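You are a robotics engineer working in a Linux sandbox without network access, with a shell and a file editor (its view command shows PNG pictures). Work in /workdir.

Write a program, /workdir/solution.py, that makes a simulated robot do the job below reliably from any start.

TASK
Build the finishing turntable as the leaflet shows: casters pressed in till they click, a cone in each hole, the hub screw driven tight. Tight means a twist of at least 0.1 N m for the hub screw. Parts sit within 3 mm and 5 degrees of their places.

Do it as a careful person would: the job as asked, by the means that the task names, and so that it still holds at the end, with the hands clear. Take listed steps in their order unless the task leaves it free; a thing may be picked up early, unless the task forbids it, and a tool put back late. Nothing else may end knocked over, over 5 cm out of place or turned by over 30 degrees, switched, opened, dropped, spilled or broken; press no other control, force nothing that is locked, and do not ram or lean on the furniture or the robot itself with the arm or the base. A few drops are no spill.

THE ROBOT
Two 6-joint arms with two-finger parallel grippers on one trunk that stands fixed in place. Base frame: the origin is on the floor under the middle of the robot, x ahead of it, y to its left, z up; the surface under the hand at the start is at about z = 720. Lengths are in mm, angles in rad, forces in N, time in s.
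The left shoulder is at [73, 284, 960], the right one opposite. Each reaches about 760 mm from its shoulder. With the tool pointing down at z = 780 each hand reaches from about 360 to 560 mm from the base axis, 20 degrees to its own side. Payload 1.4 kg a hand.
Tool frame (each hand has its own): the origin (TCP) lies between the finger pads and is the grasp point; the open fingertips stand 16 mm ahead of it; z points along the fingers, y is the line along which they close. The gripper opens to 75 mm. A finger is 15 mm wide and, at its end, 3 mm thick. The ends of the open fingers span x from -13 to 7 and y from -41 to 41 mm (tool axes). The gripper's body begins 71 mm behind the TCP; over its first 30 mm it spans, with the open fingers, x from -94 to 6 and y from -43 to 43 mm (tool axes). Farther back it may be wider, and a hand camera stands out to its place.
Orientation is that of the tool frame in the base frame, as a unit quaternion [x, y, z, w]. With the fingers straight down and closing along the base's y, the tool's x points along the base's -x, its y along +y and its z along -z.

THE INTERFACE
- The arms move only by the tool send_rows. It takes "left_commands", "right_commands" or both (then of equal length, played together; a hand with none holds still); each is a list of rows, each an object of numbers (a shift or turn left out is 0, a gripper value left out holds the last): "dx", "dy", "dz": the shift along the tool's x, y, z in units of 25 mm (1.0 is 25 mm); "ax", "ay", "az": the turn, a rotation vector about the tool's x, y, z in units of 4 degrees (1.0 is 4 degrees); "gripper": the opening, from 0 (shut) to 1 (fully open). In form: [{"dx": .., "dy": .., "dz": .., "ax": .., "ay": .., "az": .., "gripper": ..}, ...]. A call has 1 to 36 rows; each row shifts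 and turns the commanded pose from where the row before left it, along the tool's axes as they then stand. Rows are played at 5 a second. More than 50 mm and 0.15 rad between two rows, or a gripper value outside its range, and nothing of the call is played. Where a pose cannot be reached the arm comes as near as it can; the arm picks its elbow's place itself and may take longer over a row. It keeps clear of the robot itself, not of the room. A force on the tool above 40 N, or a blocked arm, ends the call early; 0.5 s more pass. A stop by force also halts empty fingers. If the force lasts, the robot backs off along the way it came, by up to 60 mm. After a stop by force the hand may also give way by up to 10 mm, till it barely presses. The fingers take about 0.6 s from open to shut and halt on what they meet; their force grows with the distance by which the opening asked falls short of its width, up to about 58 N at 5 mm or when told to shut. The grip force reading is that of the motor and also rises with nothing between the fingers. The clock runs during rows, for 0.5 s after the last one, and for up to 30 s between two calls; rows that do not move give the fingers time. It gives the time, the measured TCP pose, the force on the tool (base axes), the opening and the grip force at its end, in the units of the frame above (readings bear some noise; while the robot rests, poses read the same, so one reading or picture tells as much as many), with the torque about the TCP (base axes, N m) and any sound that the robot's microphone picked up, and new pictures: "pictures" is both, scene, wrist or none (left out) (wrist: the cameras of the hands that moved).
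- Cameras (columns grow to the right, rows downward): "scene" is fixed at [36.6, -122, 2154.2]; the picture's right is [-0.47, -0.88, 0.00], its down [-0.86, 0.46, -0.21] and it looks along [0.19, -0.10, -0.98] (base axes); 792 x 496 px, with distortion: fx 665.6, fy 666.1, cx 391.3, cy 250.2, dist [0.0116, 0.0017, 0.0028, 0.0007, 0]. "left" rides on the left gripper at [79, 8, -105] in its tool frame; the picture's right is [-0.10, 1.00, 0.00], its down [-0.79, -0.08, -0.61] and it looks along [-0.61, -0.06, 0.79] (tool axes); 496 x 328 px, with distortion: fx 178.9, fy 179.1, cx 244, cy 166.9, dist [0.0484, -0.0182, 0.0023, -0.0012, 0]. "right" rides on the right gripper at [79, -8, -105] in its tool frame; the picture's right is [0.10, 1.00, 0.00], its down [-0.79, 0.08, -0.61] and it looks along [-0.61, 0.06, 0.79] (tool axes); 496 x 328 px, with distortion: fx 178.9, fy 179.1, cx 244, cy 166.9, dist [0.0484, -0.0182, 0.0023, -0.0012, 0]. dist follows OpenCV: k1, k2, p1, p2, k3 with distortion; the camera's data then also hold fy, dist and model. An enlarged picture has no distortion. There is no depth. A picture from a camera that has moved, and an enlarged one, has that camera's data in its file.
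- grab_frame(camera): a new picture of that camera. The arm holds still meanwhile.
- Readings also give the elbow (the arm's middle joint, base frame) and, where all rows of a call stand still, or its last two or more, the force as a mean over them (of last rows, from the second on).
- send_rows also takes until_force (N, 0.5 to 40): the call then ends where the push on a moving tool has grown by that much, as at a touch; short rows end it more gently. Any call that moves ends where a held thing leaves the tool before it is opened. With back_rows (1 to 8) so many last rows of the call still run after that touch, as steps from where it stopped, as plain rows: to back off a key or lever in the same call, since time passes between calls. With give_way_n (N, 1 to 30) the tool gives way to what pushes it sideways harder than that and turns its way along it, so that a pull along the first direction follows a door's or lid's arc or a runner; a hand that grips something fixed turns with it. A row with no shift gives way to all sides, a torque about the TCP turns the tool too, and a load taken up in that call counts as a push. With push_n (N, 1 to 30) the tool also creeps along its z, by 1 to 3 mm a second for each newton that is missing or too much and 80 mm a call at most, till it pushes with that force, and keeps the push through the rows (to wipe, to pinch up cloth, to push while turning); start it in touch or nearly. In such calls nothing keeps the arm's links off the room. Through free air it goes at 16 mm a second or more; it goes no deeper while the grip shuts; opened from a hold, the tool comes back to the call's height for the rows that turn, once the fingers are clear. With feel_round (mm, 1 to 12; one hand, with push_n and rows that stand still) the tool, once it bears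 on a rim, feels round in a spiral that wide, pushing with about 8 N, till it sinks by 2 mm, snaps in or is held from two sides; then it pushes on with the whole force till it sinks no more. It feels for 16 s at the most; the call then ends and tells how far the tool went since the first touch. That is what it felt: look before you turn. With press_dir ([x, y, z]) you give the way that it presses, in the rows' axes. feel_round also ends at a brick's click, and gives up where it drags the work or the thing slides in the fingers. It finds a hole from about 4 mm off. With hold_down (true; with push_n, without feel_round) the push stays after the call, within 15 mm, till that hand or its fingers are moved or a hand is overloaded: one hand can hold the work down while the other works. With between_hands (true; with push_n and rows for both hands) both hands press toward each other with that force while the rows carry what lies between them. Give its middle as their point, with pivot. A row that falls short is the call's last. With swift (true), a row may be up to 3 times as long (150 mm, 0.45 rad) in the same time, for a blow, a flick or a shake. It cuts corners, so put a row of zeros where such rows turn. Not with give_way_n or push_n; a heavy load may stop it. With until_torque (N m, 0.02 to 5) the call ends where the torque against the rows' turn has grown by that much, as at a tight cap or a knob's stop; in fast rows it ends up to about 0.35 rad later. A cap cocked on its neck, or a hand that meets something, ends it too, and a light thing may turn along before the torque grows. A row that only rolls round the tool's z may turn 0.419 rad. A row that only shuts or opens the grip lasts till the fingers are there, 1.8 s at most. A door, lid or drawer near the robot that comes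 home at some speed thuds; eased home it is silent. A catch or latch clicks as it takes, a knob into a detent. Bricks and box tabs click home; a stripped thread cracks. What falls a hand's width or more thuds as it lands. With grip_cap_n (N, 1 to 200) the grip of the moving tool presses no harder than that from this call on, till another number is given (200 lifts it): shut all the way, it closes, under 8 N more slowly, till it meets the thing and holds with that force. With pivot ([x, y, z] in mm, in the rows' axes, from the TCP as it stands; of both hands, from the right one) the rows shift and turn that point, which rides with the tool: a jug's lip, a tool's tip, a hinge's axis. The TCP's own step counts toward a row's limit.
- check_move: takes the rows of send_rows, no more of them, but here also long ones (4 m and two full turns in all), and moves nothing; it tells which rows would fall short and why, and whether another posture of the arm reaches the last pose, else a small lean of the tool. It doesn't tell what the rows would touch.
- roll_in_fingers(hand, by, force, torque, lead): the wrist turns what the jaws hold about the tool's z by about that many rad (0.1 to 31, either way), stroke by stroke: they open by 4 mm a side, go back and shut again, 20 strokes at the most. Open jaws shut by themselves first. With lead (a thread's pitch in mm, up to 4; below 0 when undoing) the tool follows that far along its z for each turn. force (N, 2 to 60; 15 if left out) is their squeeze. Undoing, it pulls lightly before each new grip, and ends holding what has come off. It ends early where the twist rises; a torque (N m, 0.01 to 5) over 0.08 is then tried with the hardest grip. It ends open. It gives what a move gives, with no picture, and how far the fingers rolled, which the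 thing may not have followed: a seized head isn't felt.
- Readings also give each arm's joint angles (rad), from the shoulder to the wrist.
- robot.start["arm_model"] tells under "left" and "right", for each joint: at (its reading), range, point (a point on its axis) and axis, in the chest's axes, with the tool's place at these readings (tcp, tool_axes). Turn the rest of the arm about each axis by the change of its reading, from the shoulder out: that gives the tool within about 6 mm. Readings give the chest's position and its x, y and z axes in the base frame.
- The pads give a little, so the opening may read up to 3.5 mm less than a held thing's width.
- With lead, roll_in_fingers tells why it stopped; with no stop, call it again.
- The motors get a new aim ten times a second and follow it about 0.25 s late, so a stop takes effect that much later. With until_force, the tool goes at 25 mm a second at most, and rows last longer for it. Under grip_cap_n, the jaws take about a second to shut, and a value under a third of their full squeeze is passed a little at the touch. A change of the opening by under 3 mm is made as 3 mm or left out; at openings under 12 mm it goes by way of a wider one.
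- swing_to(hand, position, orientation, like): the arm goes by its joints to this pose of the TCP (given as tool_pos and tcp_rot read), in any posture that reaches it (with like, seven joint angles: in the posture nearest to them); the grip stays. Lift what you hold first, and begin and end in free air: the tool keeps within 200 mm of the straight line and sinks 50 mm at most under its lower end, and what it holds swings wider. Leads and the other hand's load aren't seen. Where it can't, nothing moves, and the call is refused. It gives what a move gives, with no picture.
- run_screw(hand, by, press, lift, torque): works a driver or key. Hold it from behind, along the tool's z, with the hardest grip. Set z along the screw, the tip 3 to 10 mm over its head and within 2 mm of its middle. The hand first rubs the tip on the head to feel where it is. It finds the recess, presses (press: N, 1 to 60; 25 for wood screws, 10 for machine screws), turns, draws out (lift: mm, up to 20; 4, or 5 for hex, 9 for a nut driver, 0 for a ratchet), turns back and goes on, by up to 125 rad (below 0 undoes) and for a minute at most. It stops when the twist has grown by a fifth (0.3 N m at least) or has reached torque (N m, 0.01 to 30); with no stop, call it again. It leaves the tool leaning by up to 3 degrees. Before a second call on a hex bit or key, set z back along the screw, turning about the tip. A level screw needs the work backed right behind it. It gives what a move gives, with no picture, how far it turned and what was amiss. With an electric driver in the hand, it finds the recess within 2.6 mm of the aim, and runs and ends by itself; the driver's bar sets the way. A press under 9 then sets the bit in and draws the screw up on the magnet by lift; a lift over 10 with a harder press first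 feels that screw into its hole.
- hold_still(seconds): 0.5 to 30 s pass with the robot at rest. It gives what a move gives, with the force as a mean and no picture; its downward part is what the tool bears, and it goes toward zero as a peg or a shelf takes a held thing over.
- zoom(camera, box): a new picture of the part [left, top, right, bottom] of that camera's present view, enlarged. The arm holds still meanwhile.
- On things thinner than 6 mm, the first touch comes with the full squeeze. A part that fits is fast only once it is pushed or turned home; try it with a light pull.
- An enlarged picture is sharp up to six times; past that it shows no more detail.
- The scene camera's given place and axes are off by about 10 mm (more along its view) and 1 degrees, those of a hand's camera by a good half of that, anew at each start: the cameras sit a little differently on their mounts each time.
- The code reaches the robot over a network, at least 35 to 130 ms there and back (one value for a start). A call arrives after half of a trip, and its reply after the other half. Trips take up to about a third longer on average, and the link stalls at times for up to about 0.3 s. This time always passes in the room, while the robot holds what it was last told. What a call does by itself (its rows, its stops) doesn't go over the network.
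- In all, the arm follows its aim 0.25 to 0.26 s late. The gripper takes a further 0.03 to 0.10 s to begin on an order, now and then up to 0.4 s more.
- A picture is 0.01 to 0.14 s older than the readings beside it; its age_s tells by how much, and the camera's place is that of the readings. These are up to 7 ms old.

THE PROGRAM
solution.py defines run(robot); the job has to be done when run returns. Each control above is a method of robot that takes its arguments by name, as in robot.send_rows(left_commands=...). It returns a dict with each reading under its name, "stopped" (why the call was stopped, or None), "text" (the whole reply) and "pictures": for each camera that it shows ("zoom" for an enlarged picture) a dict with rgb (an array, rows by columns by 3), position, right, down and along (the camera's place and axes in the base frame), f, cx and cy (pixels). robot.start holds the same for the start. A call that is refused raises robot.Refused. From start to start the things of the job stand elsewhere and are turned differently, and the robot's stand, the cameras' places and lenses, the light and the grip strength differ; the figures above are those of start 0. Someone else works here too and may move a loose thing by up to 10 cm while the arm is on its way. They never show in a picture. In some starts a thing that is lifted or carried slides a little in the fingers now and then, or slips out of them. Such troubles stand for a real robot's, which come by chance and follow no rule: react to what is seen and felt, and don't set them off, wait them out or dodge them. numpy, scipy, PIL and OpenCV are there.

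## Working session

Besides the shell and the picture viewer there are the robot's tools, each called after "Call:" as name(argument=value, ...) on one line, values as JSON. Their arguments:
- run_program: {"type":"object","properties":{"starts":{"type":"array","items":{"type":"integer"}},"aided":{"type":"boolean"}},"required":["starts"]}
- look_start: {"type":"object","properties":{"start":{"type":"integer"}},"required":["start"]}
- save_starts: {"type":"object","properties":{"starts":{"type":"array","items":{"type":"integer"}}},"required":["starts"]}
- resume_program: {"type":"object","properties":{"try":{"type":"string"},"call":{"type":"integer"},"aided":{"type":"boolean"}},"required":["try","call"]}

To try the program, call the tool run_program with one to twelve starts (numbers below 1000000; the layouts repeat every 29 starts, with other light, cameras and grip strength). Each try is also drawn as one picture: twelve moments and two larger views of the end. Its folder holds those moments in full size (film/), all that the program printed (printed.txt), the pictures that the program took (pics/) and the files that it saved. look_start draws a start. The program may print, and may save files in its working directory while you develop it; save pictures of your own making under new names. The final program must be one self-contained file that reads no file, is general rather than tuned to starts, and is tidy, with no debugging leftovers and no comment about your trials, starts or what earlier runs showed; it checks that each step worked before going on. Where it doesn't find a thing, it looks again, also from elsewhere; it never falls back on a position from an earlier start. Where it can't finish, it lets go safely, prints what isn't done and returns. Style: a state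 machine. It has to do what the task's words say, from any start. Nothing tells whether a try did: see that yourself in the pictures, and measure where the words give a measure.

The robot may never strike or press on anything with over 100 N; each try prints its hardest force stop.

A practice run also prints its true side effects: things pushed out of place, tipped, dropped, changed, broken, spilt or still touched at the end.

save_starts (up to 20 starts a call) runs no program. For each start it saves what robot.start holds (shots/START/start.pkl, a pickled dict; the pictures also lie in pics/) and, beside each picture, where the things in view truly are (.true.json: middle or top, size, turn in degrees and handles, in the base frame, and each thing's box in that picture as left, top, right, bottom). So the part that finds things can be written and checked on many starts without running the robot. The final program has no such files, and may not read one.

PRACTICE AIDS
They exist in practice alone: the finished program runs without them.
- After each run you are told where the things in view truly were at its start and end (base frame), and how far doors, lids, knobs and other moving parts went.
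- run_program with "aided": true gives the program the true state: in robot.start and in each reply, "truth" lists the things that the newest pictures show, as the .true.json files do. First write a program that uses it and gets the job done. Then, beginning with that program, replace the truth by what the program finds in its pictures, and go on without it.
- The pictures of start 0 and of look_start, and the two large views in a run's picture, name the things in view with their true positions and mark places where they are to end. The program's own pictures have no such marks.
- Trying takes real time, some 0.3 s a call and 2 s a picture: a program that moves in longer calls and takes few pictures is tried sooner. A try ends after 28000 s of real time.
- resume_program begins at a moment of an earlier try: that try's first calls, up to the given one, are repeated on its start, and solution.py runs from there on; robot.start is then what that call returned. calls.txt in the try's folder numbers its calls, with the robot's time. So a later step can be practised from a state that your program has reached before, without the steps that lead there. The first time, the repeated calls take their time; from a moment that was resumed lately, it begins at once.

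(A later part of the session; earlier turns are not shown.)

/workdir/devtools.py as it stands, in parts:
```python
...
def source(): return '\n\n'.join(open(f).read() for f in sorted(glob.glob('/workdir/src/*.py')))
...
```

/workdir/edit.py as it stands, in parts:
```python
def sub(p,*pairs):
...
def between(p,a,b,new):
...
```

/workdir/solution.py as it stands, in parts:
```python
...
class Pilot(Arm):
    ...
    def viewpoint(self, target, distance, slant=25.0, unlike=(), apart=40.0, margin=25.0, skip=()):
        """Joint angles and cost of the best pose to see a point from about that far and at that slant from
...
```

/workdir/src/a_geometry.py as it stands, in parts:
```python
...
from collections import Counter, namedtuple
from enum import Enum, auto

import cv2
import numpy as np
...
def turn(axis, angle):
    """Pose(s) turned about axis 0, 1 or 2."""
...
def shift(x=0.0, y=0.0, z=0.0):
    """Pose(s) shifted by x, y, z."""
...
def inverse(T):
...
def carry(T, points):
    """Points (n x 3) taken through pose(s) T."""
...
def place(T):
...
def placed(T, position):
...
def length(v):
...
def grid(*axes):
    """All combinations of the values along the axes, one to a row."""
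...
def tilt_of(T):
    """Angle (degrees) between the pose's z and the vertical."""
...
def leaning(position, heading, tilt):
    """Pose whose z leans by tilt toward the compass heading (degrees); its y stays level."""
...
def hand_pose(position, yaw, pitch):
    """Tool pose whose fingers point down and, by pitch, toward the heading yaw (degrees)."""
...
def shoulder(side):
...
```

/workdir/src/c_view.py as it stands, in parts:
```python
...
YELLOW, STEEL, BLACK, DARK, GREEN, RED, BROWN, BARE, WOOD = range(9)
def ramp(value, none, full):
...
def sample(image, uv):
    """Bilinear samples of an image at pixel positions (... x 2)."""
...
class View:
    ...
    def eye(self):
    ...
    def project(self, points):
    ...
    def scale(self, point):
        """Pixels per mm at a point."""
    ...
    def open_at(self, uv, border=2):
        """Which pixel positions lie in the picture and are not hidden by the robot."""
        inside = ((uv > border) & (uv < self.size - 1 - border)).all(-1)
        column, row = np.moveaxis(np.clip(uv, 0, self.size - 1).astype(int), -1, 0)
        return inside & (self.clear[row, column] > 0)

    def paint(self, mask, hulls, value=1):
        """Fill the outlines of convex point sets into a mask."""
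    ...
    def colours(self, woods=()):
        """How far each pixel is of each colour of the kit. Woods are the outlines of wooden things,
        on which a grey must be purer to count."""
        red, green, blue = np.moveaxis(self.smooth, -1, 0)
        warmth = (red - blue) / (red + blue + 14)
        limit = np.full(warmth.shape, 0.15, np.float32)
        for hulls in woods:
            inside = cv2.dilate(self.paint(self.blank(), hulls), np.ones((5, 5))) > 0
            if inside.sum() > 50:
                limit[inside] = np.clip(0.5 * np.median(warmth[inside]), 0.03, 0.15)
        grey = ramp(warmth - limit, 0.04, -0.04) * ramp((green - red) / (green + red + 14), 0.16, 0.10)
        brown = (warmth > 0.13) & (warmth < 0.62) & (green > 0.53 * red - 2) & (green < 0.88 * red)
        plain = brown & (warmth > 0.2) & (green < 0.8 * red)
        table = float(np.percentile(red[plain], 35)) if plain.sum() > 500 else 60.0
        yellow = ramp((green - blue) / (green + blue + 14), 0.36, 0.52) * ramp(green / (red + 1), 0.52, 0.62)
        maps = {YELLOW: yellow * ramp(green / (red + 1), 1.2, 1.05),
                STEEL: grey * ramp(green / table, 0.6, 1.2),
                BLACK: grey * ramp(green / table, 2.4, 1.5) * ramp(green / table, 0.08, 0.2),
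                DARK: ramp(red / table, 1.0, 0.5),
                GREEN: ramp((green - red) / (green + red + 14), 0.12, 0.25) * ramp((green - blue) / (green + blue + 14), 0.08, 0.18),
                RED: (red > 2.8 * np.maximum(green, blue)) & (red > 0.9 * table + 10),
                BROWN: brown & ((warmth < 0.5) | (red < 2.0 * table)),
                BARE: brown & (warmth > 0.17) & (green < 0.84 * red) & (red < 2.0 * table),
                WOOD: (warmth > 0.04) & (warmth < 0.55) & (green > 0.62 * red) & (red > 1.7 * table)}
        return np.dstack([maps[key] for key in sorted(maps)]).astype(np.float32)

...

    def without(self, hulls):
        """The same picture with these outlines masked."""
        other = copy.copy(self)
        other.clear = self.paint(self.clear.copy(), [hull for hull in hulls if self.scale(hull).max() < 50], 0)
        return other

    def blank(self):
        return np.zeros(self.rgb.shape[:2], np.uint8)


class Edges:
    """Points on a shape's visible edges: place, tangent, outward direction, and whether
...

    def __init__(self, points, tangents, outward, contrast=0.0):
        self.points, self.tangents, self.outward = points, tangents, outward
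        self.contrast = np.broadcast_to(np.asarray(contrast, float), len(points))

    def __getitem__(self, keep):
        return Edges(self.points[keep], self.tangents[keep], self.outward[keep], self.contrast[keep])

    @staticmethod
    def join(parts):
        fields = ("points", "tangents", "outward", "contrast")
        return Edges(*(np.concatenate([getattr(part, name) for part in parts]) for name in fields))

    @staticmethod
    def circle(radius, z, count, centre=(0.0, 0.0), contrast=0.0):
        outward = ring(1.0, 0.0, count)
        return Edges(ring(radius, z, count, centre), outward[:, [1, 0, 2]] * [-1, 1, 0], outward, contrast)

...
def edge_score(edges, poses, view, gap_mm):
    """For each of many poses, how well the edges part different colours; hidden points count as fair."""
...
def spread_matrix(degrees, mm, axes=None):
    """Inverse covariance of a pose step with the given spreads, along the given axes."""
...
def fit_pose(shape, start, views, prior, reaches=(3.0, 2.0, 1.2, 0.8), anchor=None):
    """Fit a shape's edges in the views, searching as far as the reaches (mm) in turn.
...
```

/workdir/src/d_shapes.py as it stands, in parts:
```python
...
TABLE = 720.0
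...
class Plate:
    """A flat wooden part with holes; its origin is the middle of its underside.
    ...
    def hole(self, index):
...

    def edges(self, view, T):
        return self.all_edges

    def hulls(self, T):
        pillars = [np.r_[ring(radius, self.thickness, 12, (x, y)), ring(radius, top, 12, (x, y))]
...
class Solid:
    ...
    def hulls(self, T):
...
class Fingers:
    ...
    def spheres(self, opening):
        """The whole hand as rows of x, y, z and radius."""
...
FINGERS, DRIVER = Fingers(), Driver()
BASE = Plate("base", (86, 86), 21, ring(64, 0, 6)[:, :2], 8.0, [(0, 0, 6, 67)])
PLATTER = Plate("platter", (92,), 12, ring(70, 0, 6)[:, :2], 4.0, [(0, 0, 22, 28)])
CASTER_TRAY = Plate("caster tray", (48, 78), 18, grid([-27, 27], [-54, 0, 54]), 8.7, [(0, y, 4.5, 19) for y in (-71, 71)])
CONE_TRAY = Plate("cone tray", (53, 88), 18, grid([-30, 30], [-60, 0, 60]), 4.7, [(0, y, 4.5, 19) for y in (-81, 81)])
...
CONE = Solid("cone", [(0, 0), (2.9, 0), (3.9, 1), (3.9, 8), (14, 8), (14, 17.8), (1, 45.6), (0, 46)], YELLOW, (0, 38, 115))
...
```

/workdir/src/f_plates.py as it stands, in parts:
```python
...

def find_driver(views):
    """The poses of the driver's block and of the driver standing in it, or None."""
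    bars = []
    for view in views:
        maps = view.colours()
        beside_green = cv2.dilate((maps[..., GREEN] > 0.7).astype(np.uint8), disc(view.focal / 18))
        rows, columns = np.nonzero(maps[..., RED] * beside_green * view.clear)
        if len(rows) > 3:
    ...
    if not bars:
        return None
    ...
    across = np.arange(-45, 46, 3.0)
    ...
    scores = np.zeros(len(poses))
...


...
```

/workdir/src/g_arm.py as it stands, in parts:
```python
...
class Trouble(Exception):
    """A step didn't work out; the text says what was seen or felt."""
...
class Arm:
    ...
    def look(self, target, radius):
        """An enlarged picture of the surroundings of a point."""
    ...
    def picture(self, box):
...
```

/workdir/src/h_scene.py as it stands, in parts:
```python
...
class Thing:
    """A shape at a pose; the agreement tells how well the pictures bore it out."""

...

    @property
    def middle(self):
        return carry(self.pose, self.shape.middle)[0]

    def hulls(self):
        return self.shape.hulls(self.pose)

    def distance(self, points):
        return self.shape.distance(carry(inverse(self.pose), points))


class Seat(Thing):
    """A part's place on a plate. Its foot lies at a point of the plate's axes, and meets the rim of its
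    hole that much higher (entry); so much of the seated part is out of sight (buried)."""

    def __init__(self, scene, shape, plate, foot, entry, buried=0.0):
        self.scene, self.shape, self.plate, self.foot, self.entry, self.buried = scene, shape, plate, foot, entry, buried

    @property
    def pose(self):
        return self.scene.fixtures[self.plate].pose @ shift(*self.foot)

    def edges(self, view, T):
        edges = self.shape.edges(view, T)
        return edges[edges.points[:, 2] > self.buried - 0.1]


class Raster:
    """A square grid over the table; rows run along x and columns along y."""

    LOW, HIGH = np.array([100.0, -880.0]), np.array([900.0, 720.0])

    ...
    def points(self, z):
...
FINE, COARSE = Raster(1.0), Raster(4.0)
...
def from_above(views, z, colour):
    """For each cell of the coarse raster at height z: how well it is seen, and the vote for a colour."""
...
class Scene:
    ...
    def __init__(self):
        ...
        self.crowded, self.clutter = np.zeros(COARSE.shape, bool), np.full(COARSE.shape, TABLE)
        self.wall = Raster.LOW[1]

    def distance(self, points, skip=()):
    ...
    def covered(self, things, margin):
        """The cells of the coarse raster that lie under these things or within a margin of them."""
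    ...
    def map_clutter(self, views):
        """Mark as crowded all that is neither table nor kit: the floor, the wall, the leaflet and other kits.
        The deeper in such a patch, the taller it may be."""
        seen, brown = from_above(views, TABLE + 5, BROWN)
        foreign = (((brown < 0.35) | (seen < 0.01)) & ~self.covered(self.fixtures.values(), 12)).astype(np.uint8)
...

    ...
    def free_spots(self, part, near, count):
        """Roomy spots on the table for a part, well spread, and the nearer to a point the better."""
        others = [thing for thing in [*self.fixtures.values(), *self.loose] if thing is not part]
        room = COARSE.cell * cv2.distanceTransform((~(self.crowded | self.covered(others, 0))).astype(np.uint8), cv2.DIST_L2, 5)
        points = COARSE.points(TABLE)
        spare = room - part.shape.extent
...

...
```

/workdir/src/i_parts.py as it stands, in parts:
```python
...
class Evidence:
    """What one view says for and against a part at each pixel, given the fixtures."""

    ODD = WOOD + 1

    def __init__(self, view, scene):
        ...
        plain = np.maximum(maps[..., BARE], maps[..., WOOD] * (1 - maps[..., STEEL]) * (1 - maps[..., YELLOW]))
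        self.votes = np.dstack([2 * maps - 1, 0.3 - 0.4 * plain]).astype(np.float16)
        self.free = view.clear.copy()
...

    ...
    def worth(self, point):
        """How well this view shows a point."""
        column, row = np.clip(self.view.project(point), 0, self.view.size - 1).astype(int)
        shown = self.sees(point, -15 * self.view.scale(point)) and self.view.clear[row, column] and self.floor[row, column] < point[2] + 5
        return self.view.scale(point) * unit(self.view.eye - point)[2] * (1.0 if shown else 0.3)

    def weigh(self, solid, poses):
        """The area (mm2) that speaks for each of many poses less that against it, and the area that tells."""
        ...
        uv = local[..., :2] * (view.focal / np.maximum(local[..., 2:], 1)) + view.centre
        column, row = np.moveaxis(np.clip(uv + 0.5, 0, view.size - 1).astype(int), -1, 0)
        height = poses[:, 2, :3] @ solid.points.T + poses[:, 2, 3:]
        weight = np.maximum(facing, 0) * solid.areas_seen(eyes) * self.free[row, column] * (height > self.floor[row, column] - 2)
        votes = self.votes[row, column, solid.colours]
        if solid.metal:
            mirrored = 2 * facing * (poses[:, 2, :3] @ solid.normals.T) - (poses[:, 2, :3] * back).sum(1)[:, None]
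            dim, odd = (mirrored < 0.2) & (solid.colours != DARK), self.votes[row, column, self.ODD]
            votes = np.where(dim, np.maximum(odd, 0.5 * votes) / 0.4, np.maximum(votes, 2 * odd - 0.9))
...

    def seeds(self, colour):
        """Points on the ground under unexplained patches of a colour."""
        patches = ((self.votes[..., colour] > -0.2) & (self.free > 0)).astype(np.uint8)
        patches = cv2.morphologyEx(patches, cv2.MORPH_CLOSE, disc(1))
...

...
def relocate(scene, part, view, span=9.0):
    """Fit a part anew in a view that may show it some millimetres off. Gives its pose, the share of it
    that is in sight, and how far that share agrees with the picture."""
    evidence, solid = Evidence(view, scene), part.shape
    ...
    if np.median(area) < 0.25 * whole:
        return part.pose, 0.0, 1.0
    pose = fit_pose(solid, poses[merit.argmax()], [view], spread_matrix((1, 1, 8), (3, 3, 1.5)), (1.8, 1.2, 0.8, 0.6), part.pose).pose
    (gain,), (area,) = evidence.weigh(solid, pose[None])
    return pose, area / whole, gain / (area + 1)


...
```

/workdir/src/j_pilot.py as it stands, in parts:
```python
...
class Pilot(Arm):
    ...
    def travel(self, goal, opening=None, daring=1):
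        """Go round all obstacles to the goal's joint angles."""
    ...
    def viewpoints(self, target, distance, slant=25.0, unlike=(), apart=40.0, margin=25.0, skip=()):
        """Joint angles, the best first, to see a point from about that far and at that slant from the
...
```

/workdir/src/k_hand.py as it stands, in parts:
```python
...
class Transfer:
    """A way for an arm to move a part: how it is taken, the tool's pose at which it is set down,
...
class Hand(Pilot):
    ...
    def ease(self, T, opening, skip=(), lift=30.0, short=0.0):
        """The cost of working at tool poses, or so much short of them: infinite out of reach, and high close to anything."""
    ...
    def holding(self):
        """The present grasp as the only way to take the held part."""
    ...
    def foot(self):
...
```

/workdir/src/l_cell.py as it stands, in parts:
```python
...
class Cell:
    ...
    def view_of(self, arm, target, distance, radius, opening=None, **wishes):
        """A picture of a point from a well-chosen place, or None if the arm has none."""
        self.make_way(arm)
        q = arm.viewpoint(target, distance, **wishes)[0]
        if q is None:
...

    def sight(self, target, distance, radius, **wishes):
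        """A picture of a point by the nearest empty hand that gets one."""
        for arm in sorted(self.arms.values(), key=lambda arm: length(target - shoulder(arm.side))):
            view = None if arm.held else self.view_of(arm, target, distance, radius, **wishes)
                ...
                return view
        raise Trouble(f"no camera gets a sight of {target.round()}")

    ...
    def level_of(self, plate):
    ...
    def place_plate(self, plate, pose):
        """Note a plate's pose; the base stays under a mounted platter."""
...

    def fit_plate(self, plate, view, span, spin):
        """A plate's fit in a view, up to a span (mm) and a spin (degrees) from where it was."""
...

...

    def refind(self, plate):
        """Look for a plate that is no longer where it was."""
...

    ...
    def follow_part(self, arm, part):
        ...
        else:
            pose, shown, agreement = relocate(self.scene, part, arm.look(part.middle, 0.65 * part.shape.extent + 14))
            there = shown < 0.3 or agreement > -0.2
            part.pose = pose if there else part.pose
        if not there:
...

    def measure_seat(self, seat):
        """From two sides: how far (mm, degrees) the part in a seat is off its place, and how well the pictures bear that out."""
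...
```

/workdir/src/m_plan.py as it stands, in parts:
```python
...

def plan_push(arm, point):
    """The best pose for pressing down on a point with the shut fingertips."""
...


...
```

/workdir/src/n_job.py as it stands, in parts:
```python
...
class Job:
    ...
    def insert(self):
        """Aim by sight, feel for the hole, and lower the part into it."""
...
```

```bash
cd /workdir && cat > p2.py <<'E'
from edit import *
# ---- colours, evidence
sub('c_view.py',('''        yellow = ramp((green - blue) / (green + blue + 14), 0.36, 0.52) * ramp(green / (red + 1), 0.52, 0.62)
''','''        richness = (green - blue) / (green + blue + 14)
        yellow = ramp(richness, 0.36, 0.52) * ramp(green / (red + 1) + 0.6 * np.maximum(richness - 0.5, 0), 0.52, 0.62)
'''),
('''        inside = ((uv > border) & (uv < self.size - 1 - border)).all(-1)
        column, row = np.moveaxis(np.clip(uv, 0, self.size - 1).astype(int), -1, 0)
        return inside & (self.clear[row, column] > 0)
''','''        return ((uv > border) & (uv < self.size - 1 - border)).all(-1) & (self.clear[self.index(uv)] > 0)

    def index(self, uv):
        column, row = np.moveaxis(np.clip(uv + 0.5, 0, self.size - 1).astype(int), -1, 0)
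        return row, column
'''),
('''    def blank(self):''','''    def without_yellow(self):
        other = copy.copy(self)
        other.clear = self.clear * cv2.erode((self.colours()[..., YELLOW] < 0.5).astype(np.uint8), np.ones((5, 5)))
        return other

    def blank(self):'''),
('''    @staticmethod
    def join(parts):''','''    def shifted(self, by):
        return Edges(self.points + by, self.tangents, self.outward, self.contrast)

    @staticmethod
    def join(parts):'''))
sub('i_parts.py',('ODD = WOOD + 1','ODD = DARK + 1'),
('''    """What one view says for and against a part at each pixel, given the fixtures."""''','''    """What one view says for and against a part at each pixel (in per cent), given the fixtures."""'''),
('np.dstack([2 * maps - 1, 0.3 - 0.4 * plain]).astype(np.float16)','np.dstack([200 * maps[..., :self.ODD] - 100, 30 - 40 * plain]).astype(np.int8)'),
('''        column, row = np.clip(self.view.project(point), 0, self.view.size - 1).astype(int)
''','''        row, column = self.view.index(self.view.project(point))
'''),
('''        column, row = np.moveaxis(np.clip(uv + 0.5, 0, view.size - 1).astype(int), -1, 0)
''','''        row, column = view.index(uv)
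'''),
('votes = self.votes[row, column, solid.colours]','votes = self.votes[row, column, solid.colours] / 100'),
('self.votes[row, column, self.ODD]','self.votes[row, column, self.ODD] / 100'),
('self.votes[..., colour] > -0.2','self.votes[..., colour] > -20'),
('''Gives its pose, the share of it
    that is in sight, and how far that share agrees with the picture."""''','''Gives its pose, or None if
    neither colour nor edges bear it out; a part that is mostly hidden keeps its pose."""'''),
('''        return part.pose, 0.0, 1.0
    pose = fit_pose(solid, poses[merit.argmax()], [view], spread_matrix((1, 1, 8), (3, 3, 1.5)), (1.8, 1.2, 0.8, 0.6), part.pose).pose
    (gain,), (area,) = evidence.weigh(solid, pose[None])
    return pose, area / whole, gain / (area + 1)
''','''        return part.pose
    fit = fit_pose(solid, poses[merit.argmax()], [view], spread_matrix((1, 1, 8), (3, 3, 1.5)), (1.8, 1.2, 0.8, 0.6), part.pose)
    (gain,), (area,) = evidence.weigh(solid, fit.pose[None])
    return fit.pose if area < 0.3 * whole or gain > -0.2 * area or fit.support > 0.4 else None
'''))
# ---- shapes and scene
sub('d_shapes.py',('''CASTER_TRAY = Plate(''','''PLATTER_RIM = Plate("platter's rim", PLATTER.half, PLATTER.thickness, (), 0)
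CASTER_TRAY = Plate('''))
sub('h_scene.py',('''    def edges(self, view, T):
        edges = self.shape.edges(view, T)
        return edges[edges.points[:, 2] > self.buried - 0.1]
''','''    @property
    def mouth(self):
        """The part's pose as it meets the rim."""
        return self.pose @ shift(z=self.entry)

    def edges(self, view, T):
        edges = self.shape.edges(view, T)
        return edges[edges.points[:, 2] > self.buried - 0.1]


class Laden:
    """A plate with parts in its seats. All of them hide edges, and cones add theirs."""

    def __init__(self, plate, seats):
        self.plate, self.seats = plate, seats

    def edges(self, view, T):
        hidden, parts = view.blank(), []

        def shown(edges):
            return edges[hidden[view.index(view.project(carry(T, edges.points)))] == 0]

        standing = [(seat.shape.hulls(T @ shift(*seat.foot))[0], seat) for seat in self.seats]
        standing += [(hull, None) for hull in self.plate.hulls(T)[1:]]
        for hull, seat in sorted(standing, key=lambda pair: length(pair[0].mean(0) - view.eye)):
            if view.scale(hull).max() < 50:
                if seat and seat.shape is CONE:
                    parts.append(shown(seat.edges(view, T @ shift(*seat.foot)).shifted(seat.foot)))
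                view.paint(hidden, [hull])
        return Edges.join(parts + [shown(self.plate.all_edges)])
'''),
('''        self.wall = Raster.LOW[1]
''','''        self.littered, self.wall = self.crowded, Raster.LOW[1]
'''),
('''        The deeper in such a patch, the taller it may be."""
''','''        The deeper in such a patch, the taller it may be. Mark as littered all that isn't bare table."""
        littered = (from_above(views, TABLE + 8, BARE)[1] < 0.6) & ~self.covered(self.fixtures.values(), 16)
        self.littered = cv2.morphologyEx(littered.astype(np.uint8), cv2.MORPH_OPEN, np.ones((2, 2))) > 0
'''),
('''        room = COARSE.cell * cv2.distanceTransform((~(self.crowded | self.covered(others, 0))).astype(np.uint8), cv2.DIST_L2, 5)
''','''        taken = self.crowded | self.covered(others, 0) | self.littered & ~self.covered([part], 12)
        room = COARSE.cell * cv2.distanceTransform((~taken).astype(np.uint8), cv2.DIST_L2, 5)
'''))
sub('f_plates.py',('''def find_driver(views):''','''def cone_votes(view, poses):
    """How yellow (-1 to 1; 0 if hidden) a view is where cones would stand at these poses."""
    uv = view.project(carry(poses, CONE.points[CONE.points[:, 2] > 9]))
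    return (view.open_at(uv) * (2 * sample(view.colours()[..., YELLOW].copy(), uv) - 1)).mean(-1)


def turn_platter(view, T, filled):
    """The platter's pose, turned to suit the cones and empty holes that a view shows, and how far that is in
    doubt; filled tells in which holes cones are expected."""
    angles = np.arange(0, 360, 1.5)
    turned = T @ turn(2, np.radians(angles))
    poses = turned @ shift(*PLATTER.hole(0))
    cones = cone_votes(view, poses @ shift(z=-8))
    holes = edge_score(Edges.circle(PLATTER.hole_radius, 0, 16, contrast=1), poses, view.without_yellow(), 1.3) - 0.3
    away = np.minimum(angles, 360 - angles)
    merit = -0.15 * np.minimum(away / 15, 1) - 0.15 * np.minimum(away / 60, 1.5)
    for k, full in enumerate(filled):
        merit += np.roll(np.maximum(cones * (1 if full else 0.6), holes * (0.6 if full else 1)), -k * len(angles) // 6)
    return turned[merit.argmax()]


def find_driver(views):'''),
('''empty holes that a view shows, and how far that is in
    doubt; filled tells in which holes cones are expected."""''','''empty holes that a view shows;
    filled tells in which holes cones are expected."""'''))
# ---- cell
f='l_cell.py'
between(f,'        q = arm.viewpoint(target','    def sight(self','''        for q in islice(arm.viewpoints(target, distance, **wishes), 4):
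            try:
                arm.travel(q, opening)
            except NoWay:
                continue
            return arm.look(target, radius)
        return None

''')
sub('a_geometry.py',('from enum import Enum, auto\n','from enum import Enum, auto\nfrom itertools import islice\n'))
between(f,'        for arm in sorted(self.arms.values(), key=lambda arm: length(target','        raise Trouble(f"no camera','''        arms = sorted((arm for arm in self.arms.values() if not arm.held), key=lambda arm: length(target - shoulder(arm.side)))
        for arm, eased_wishes in [(arm, more) for more in ({}, {"margin": 12}) for arm in arms]:
            view = self.view_of(arm, target, distance, radius, **{**wishes, **eased_wishes})
            if view:
                return view
''')
between(f,'    def fit_plate(self','    def refind(self','''    def fit_plate(self, plate, view, span, spin=6):
        """A plate's fit in a view, up to a span (mm) from where it was. The base may have spun that
        far (degrees), and the platter by any angle."""
        pose, seats = self.scene.fixtures[plate].pose, [seat for seat in self.scene.fitted if seat.plate is plate]
        view = view.without([hull for arm in self.arms.values() if arm.held and arm.hand != view.hand
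                             for hull in arm.held.shape.hulls(arm.pose @ arm.held.pose) + FINGERS.hulls(arm.pose, arm.opening)])

        def fitted(shape, start, view):
            level = leaning([*place(start)[:2], self.level_of(plate)], np.degrees(np.arctan2(start[1, 0], start[0, 0])), 0)
            return fit_pose(shape, start, [view], spread_matrix((0.5, 0.5, 3), (3, 3, 2)), (2.5, 1.5, 1.0, 0.6), level)

        def likeliest(shape, view, angles):
            x, y, angle = grid(np.linspace(-span, span, 9), np.linspace(-span, span, 9), angles).T
            poses = shift(x, y) @ pose @ turn(2, np.radians(angle))
            doubt = (x ** 2 + y ** 2) / span ** 2 + (angle / spin) ** 2
            return poses[(edge_score(shape.edges(view, pose), poses, view, 1.5) - 0.01 * doubt).argmax()]

        if plate is PLATTER:
            bare = view.without_yellow()
            filled = [any(np.allclose(seat.foot[:2], hole) for seat in seats) for hole in PLATTER.holes]
            start = turn_platter(view, fitted(PLATTER_RIM, likeliest(PLATTER_RIM, bare, [0]), bare).pose, filled)
        else:
            start = likeliest(Laden(plate, seats), view, np.arange(-spin, spin + 1, 2))
        return fitted(Laden(plate, seats), start, view)

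    def track(self, plate, view, span=5.0, spin=6):
        """Follow a plate in a view; tells whether it was there."""
        fit = self.fit_plate(plate, view, span, spin)
        if fit.support > 0.48:
            self.place_plate(plate, fit.pose)
        return fit.support > 0.48

    def relate_platter(self, arm, height):
        """Place the base by how the other hand sees it lie to the held platter, which rests that high above it."""
        own = arm.pose @ arm.held.pose
        view = self.other(arm).look(place(own) - [0, 0, 20], 130)
        base = self.fit_plate(BASE, view, 6)
        view = view.without(FINGERS.hulls(arm.pose, arm.opening) + PLATTER.hulls(own)[1:])
        seen = fit_pose(PLATTER, placed(own, [*place(own)[:2], base.pose[2, 3] + height]), [view],
                        spread_matrix((0.5, 0.5, 3), (5, 5, 0.2)), (7.0, 4.0, 2.5, 1.5, 1.0))
        if min(base.support, seen.support) > 0.35:
            self.place_plate(BASE, shift(*place(own) - place(seen.pose)) @ base.pose)

''')
sub(f,('''            pose, shown, agreement = relocate(self.scene, part, arm.look(part.middle, 0.65 * part.shape.extent + 14))
            there = shown < 0.3 or agreement > -0.2
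''','''            pose = relocate(self.scene, part, arm.look(part.middle, 0.65 * part.shape.extent + 14))
            there = pose is not None
'''))
between(f,'    def measure_seat(self',None,'''    def measure_seats(self, seats):
        """For some seats of one plate, from two sides: how far (mm, degrees) the part in each is off its place,
        and how well the pictures bear that out."""
        plate, single, wide, sights = seats[0].plate, len(seats) == 1, [], []
        for _ in range(2):
            middle = np.mean([seat.middle for seat in seats], 0)
            wide.append(self.sight(middle, 190 if single else 270, 120, slant=32, unlike=wide, apart=50, skip=seats))
            if not self.track(plate, wide[-1], 8, 12):
                self.refind(plate)
                raise Trouble(f"the {plate.name} had moved")
            view = self.arms[wide[-1].hand].look(seats[0].middle, 36) if single else wide[-1]
            sights.append([view.from_frame(seat.pose) for seat in seats])
        fits = [fit_pose(seat, np.eye(4), views, spread_matrix(4, 3), (4.0, 2.5, 1.5, 1.0, 0.6)) for seat, views in zip(seats, zip(*sights))]
        return [(length(carry(fit.pose, seat.shape.middle) - seat.shape.middle)[0], tilt_of(fit.pose), fit.support)
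                for seat, fit in zip(seats, fits)]
''')
sub('c_view.py',('''    def without(self, hulls):''','''    def from_frame(self, T):
        """The same picture with its camera placed in the axes of a pose."""
        other = copy.copy(self)
        other.pose = inverse(T) @ self.pose
        return other

    def without(self, hulls):'''))
# ---- planning
sub('m_plan.py',('''def plan_push(arm, point):''','''def plan_shedding(cell, arm):
    """A way to bring the held part down to the table anyhow, as near to one of its rests as the hand allows."""
    part = Thing(arm.held.shape, arm.pose @ arm.held.pose)
    spots = np.r_[cell.scene.free_spots(part, part.middle, 8), [part.middle[:2]]]
    spot, yaw, pitch = grid(range(len(spots)), range(0, 360, 30), range(-40, 56, 4)).T
    T = hand_pose(np.c_[spots[spot], np.zeros(len(spot))], yaw, pitch)
    fingers, opening = FINGERS.spheres(arm.opening), part.shape.width + arm.RELEASE
    T[:, 2, 3] = TABLE + 1 - np.minimum(arm.held.shape.hulls(T @ arm.held.pose)[0][..., 2].min(1),
                                        (carry(T, fingers[:, :3])[..., 2] - fingers[:, 3]).min(1))
    costs = arm.ease(T, opening) + abs(tilt_of(T @ arm.held.pose)[:, None] - part.shape.stages).min(1)
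    return Transfer(arm, costs.min(), arm.holding()[0], T[costs.argmin()], None)


def plan_push(arm, point):'''))
E
python p2.py && python - <<'E'
import sys; sys.path.insert(0,'/workdir')
import os; os.chdir('/workdir')
from devtools import *
exec(source())
print('ok')
E
```

```text
ok
```

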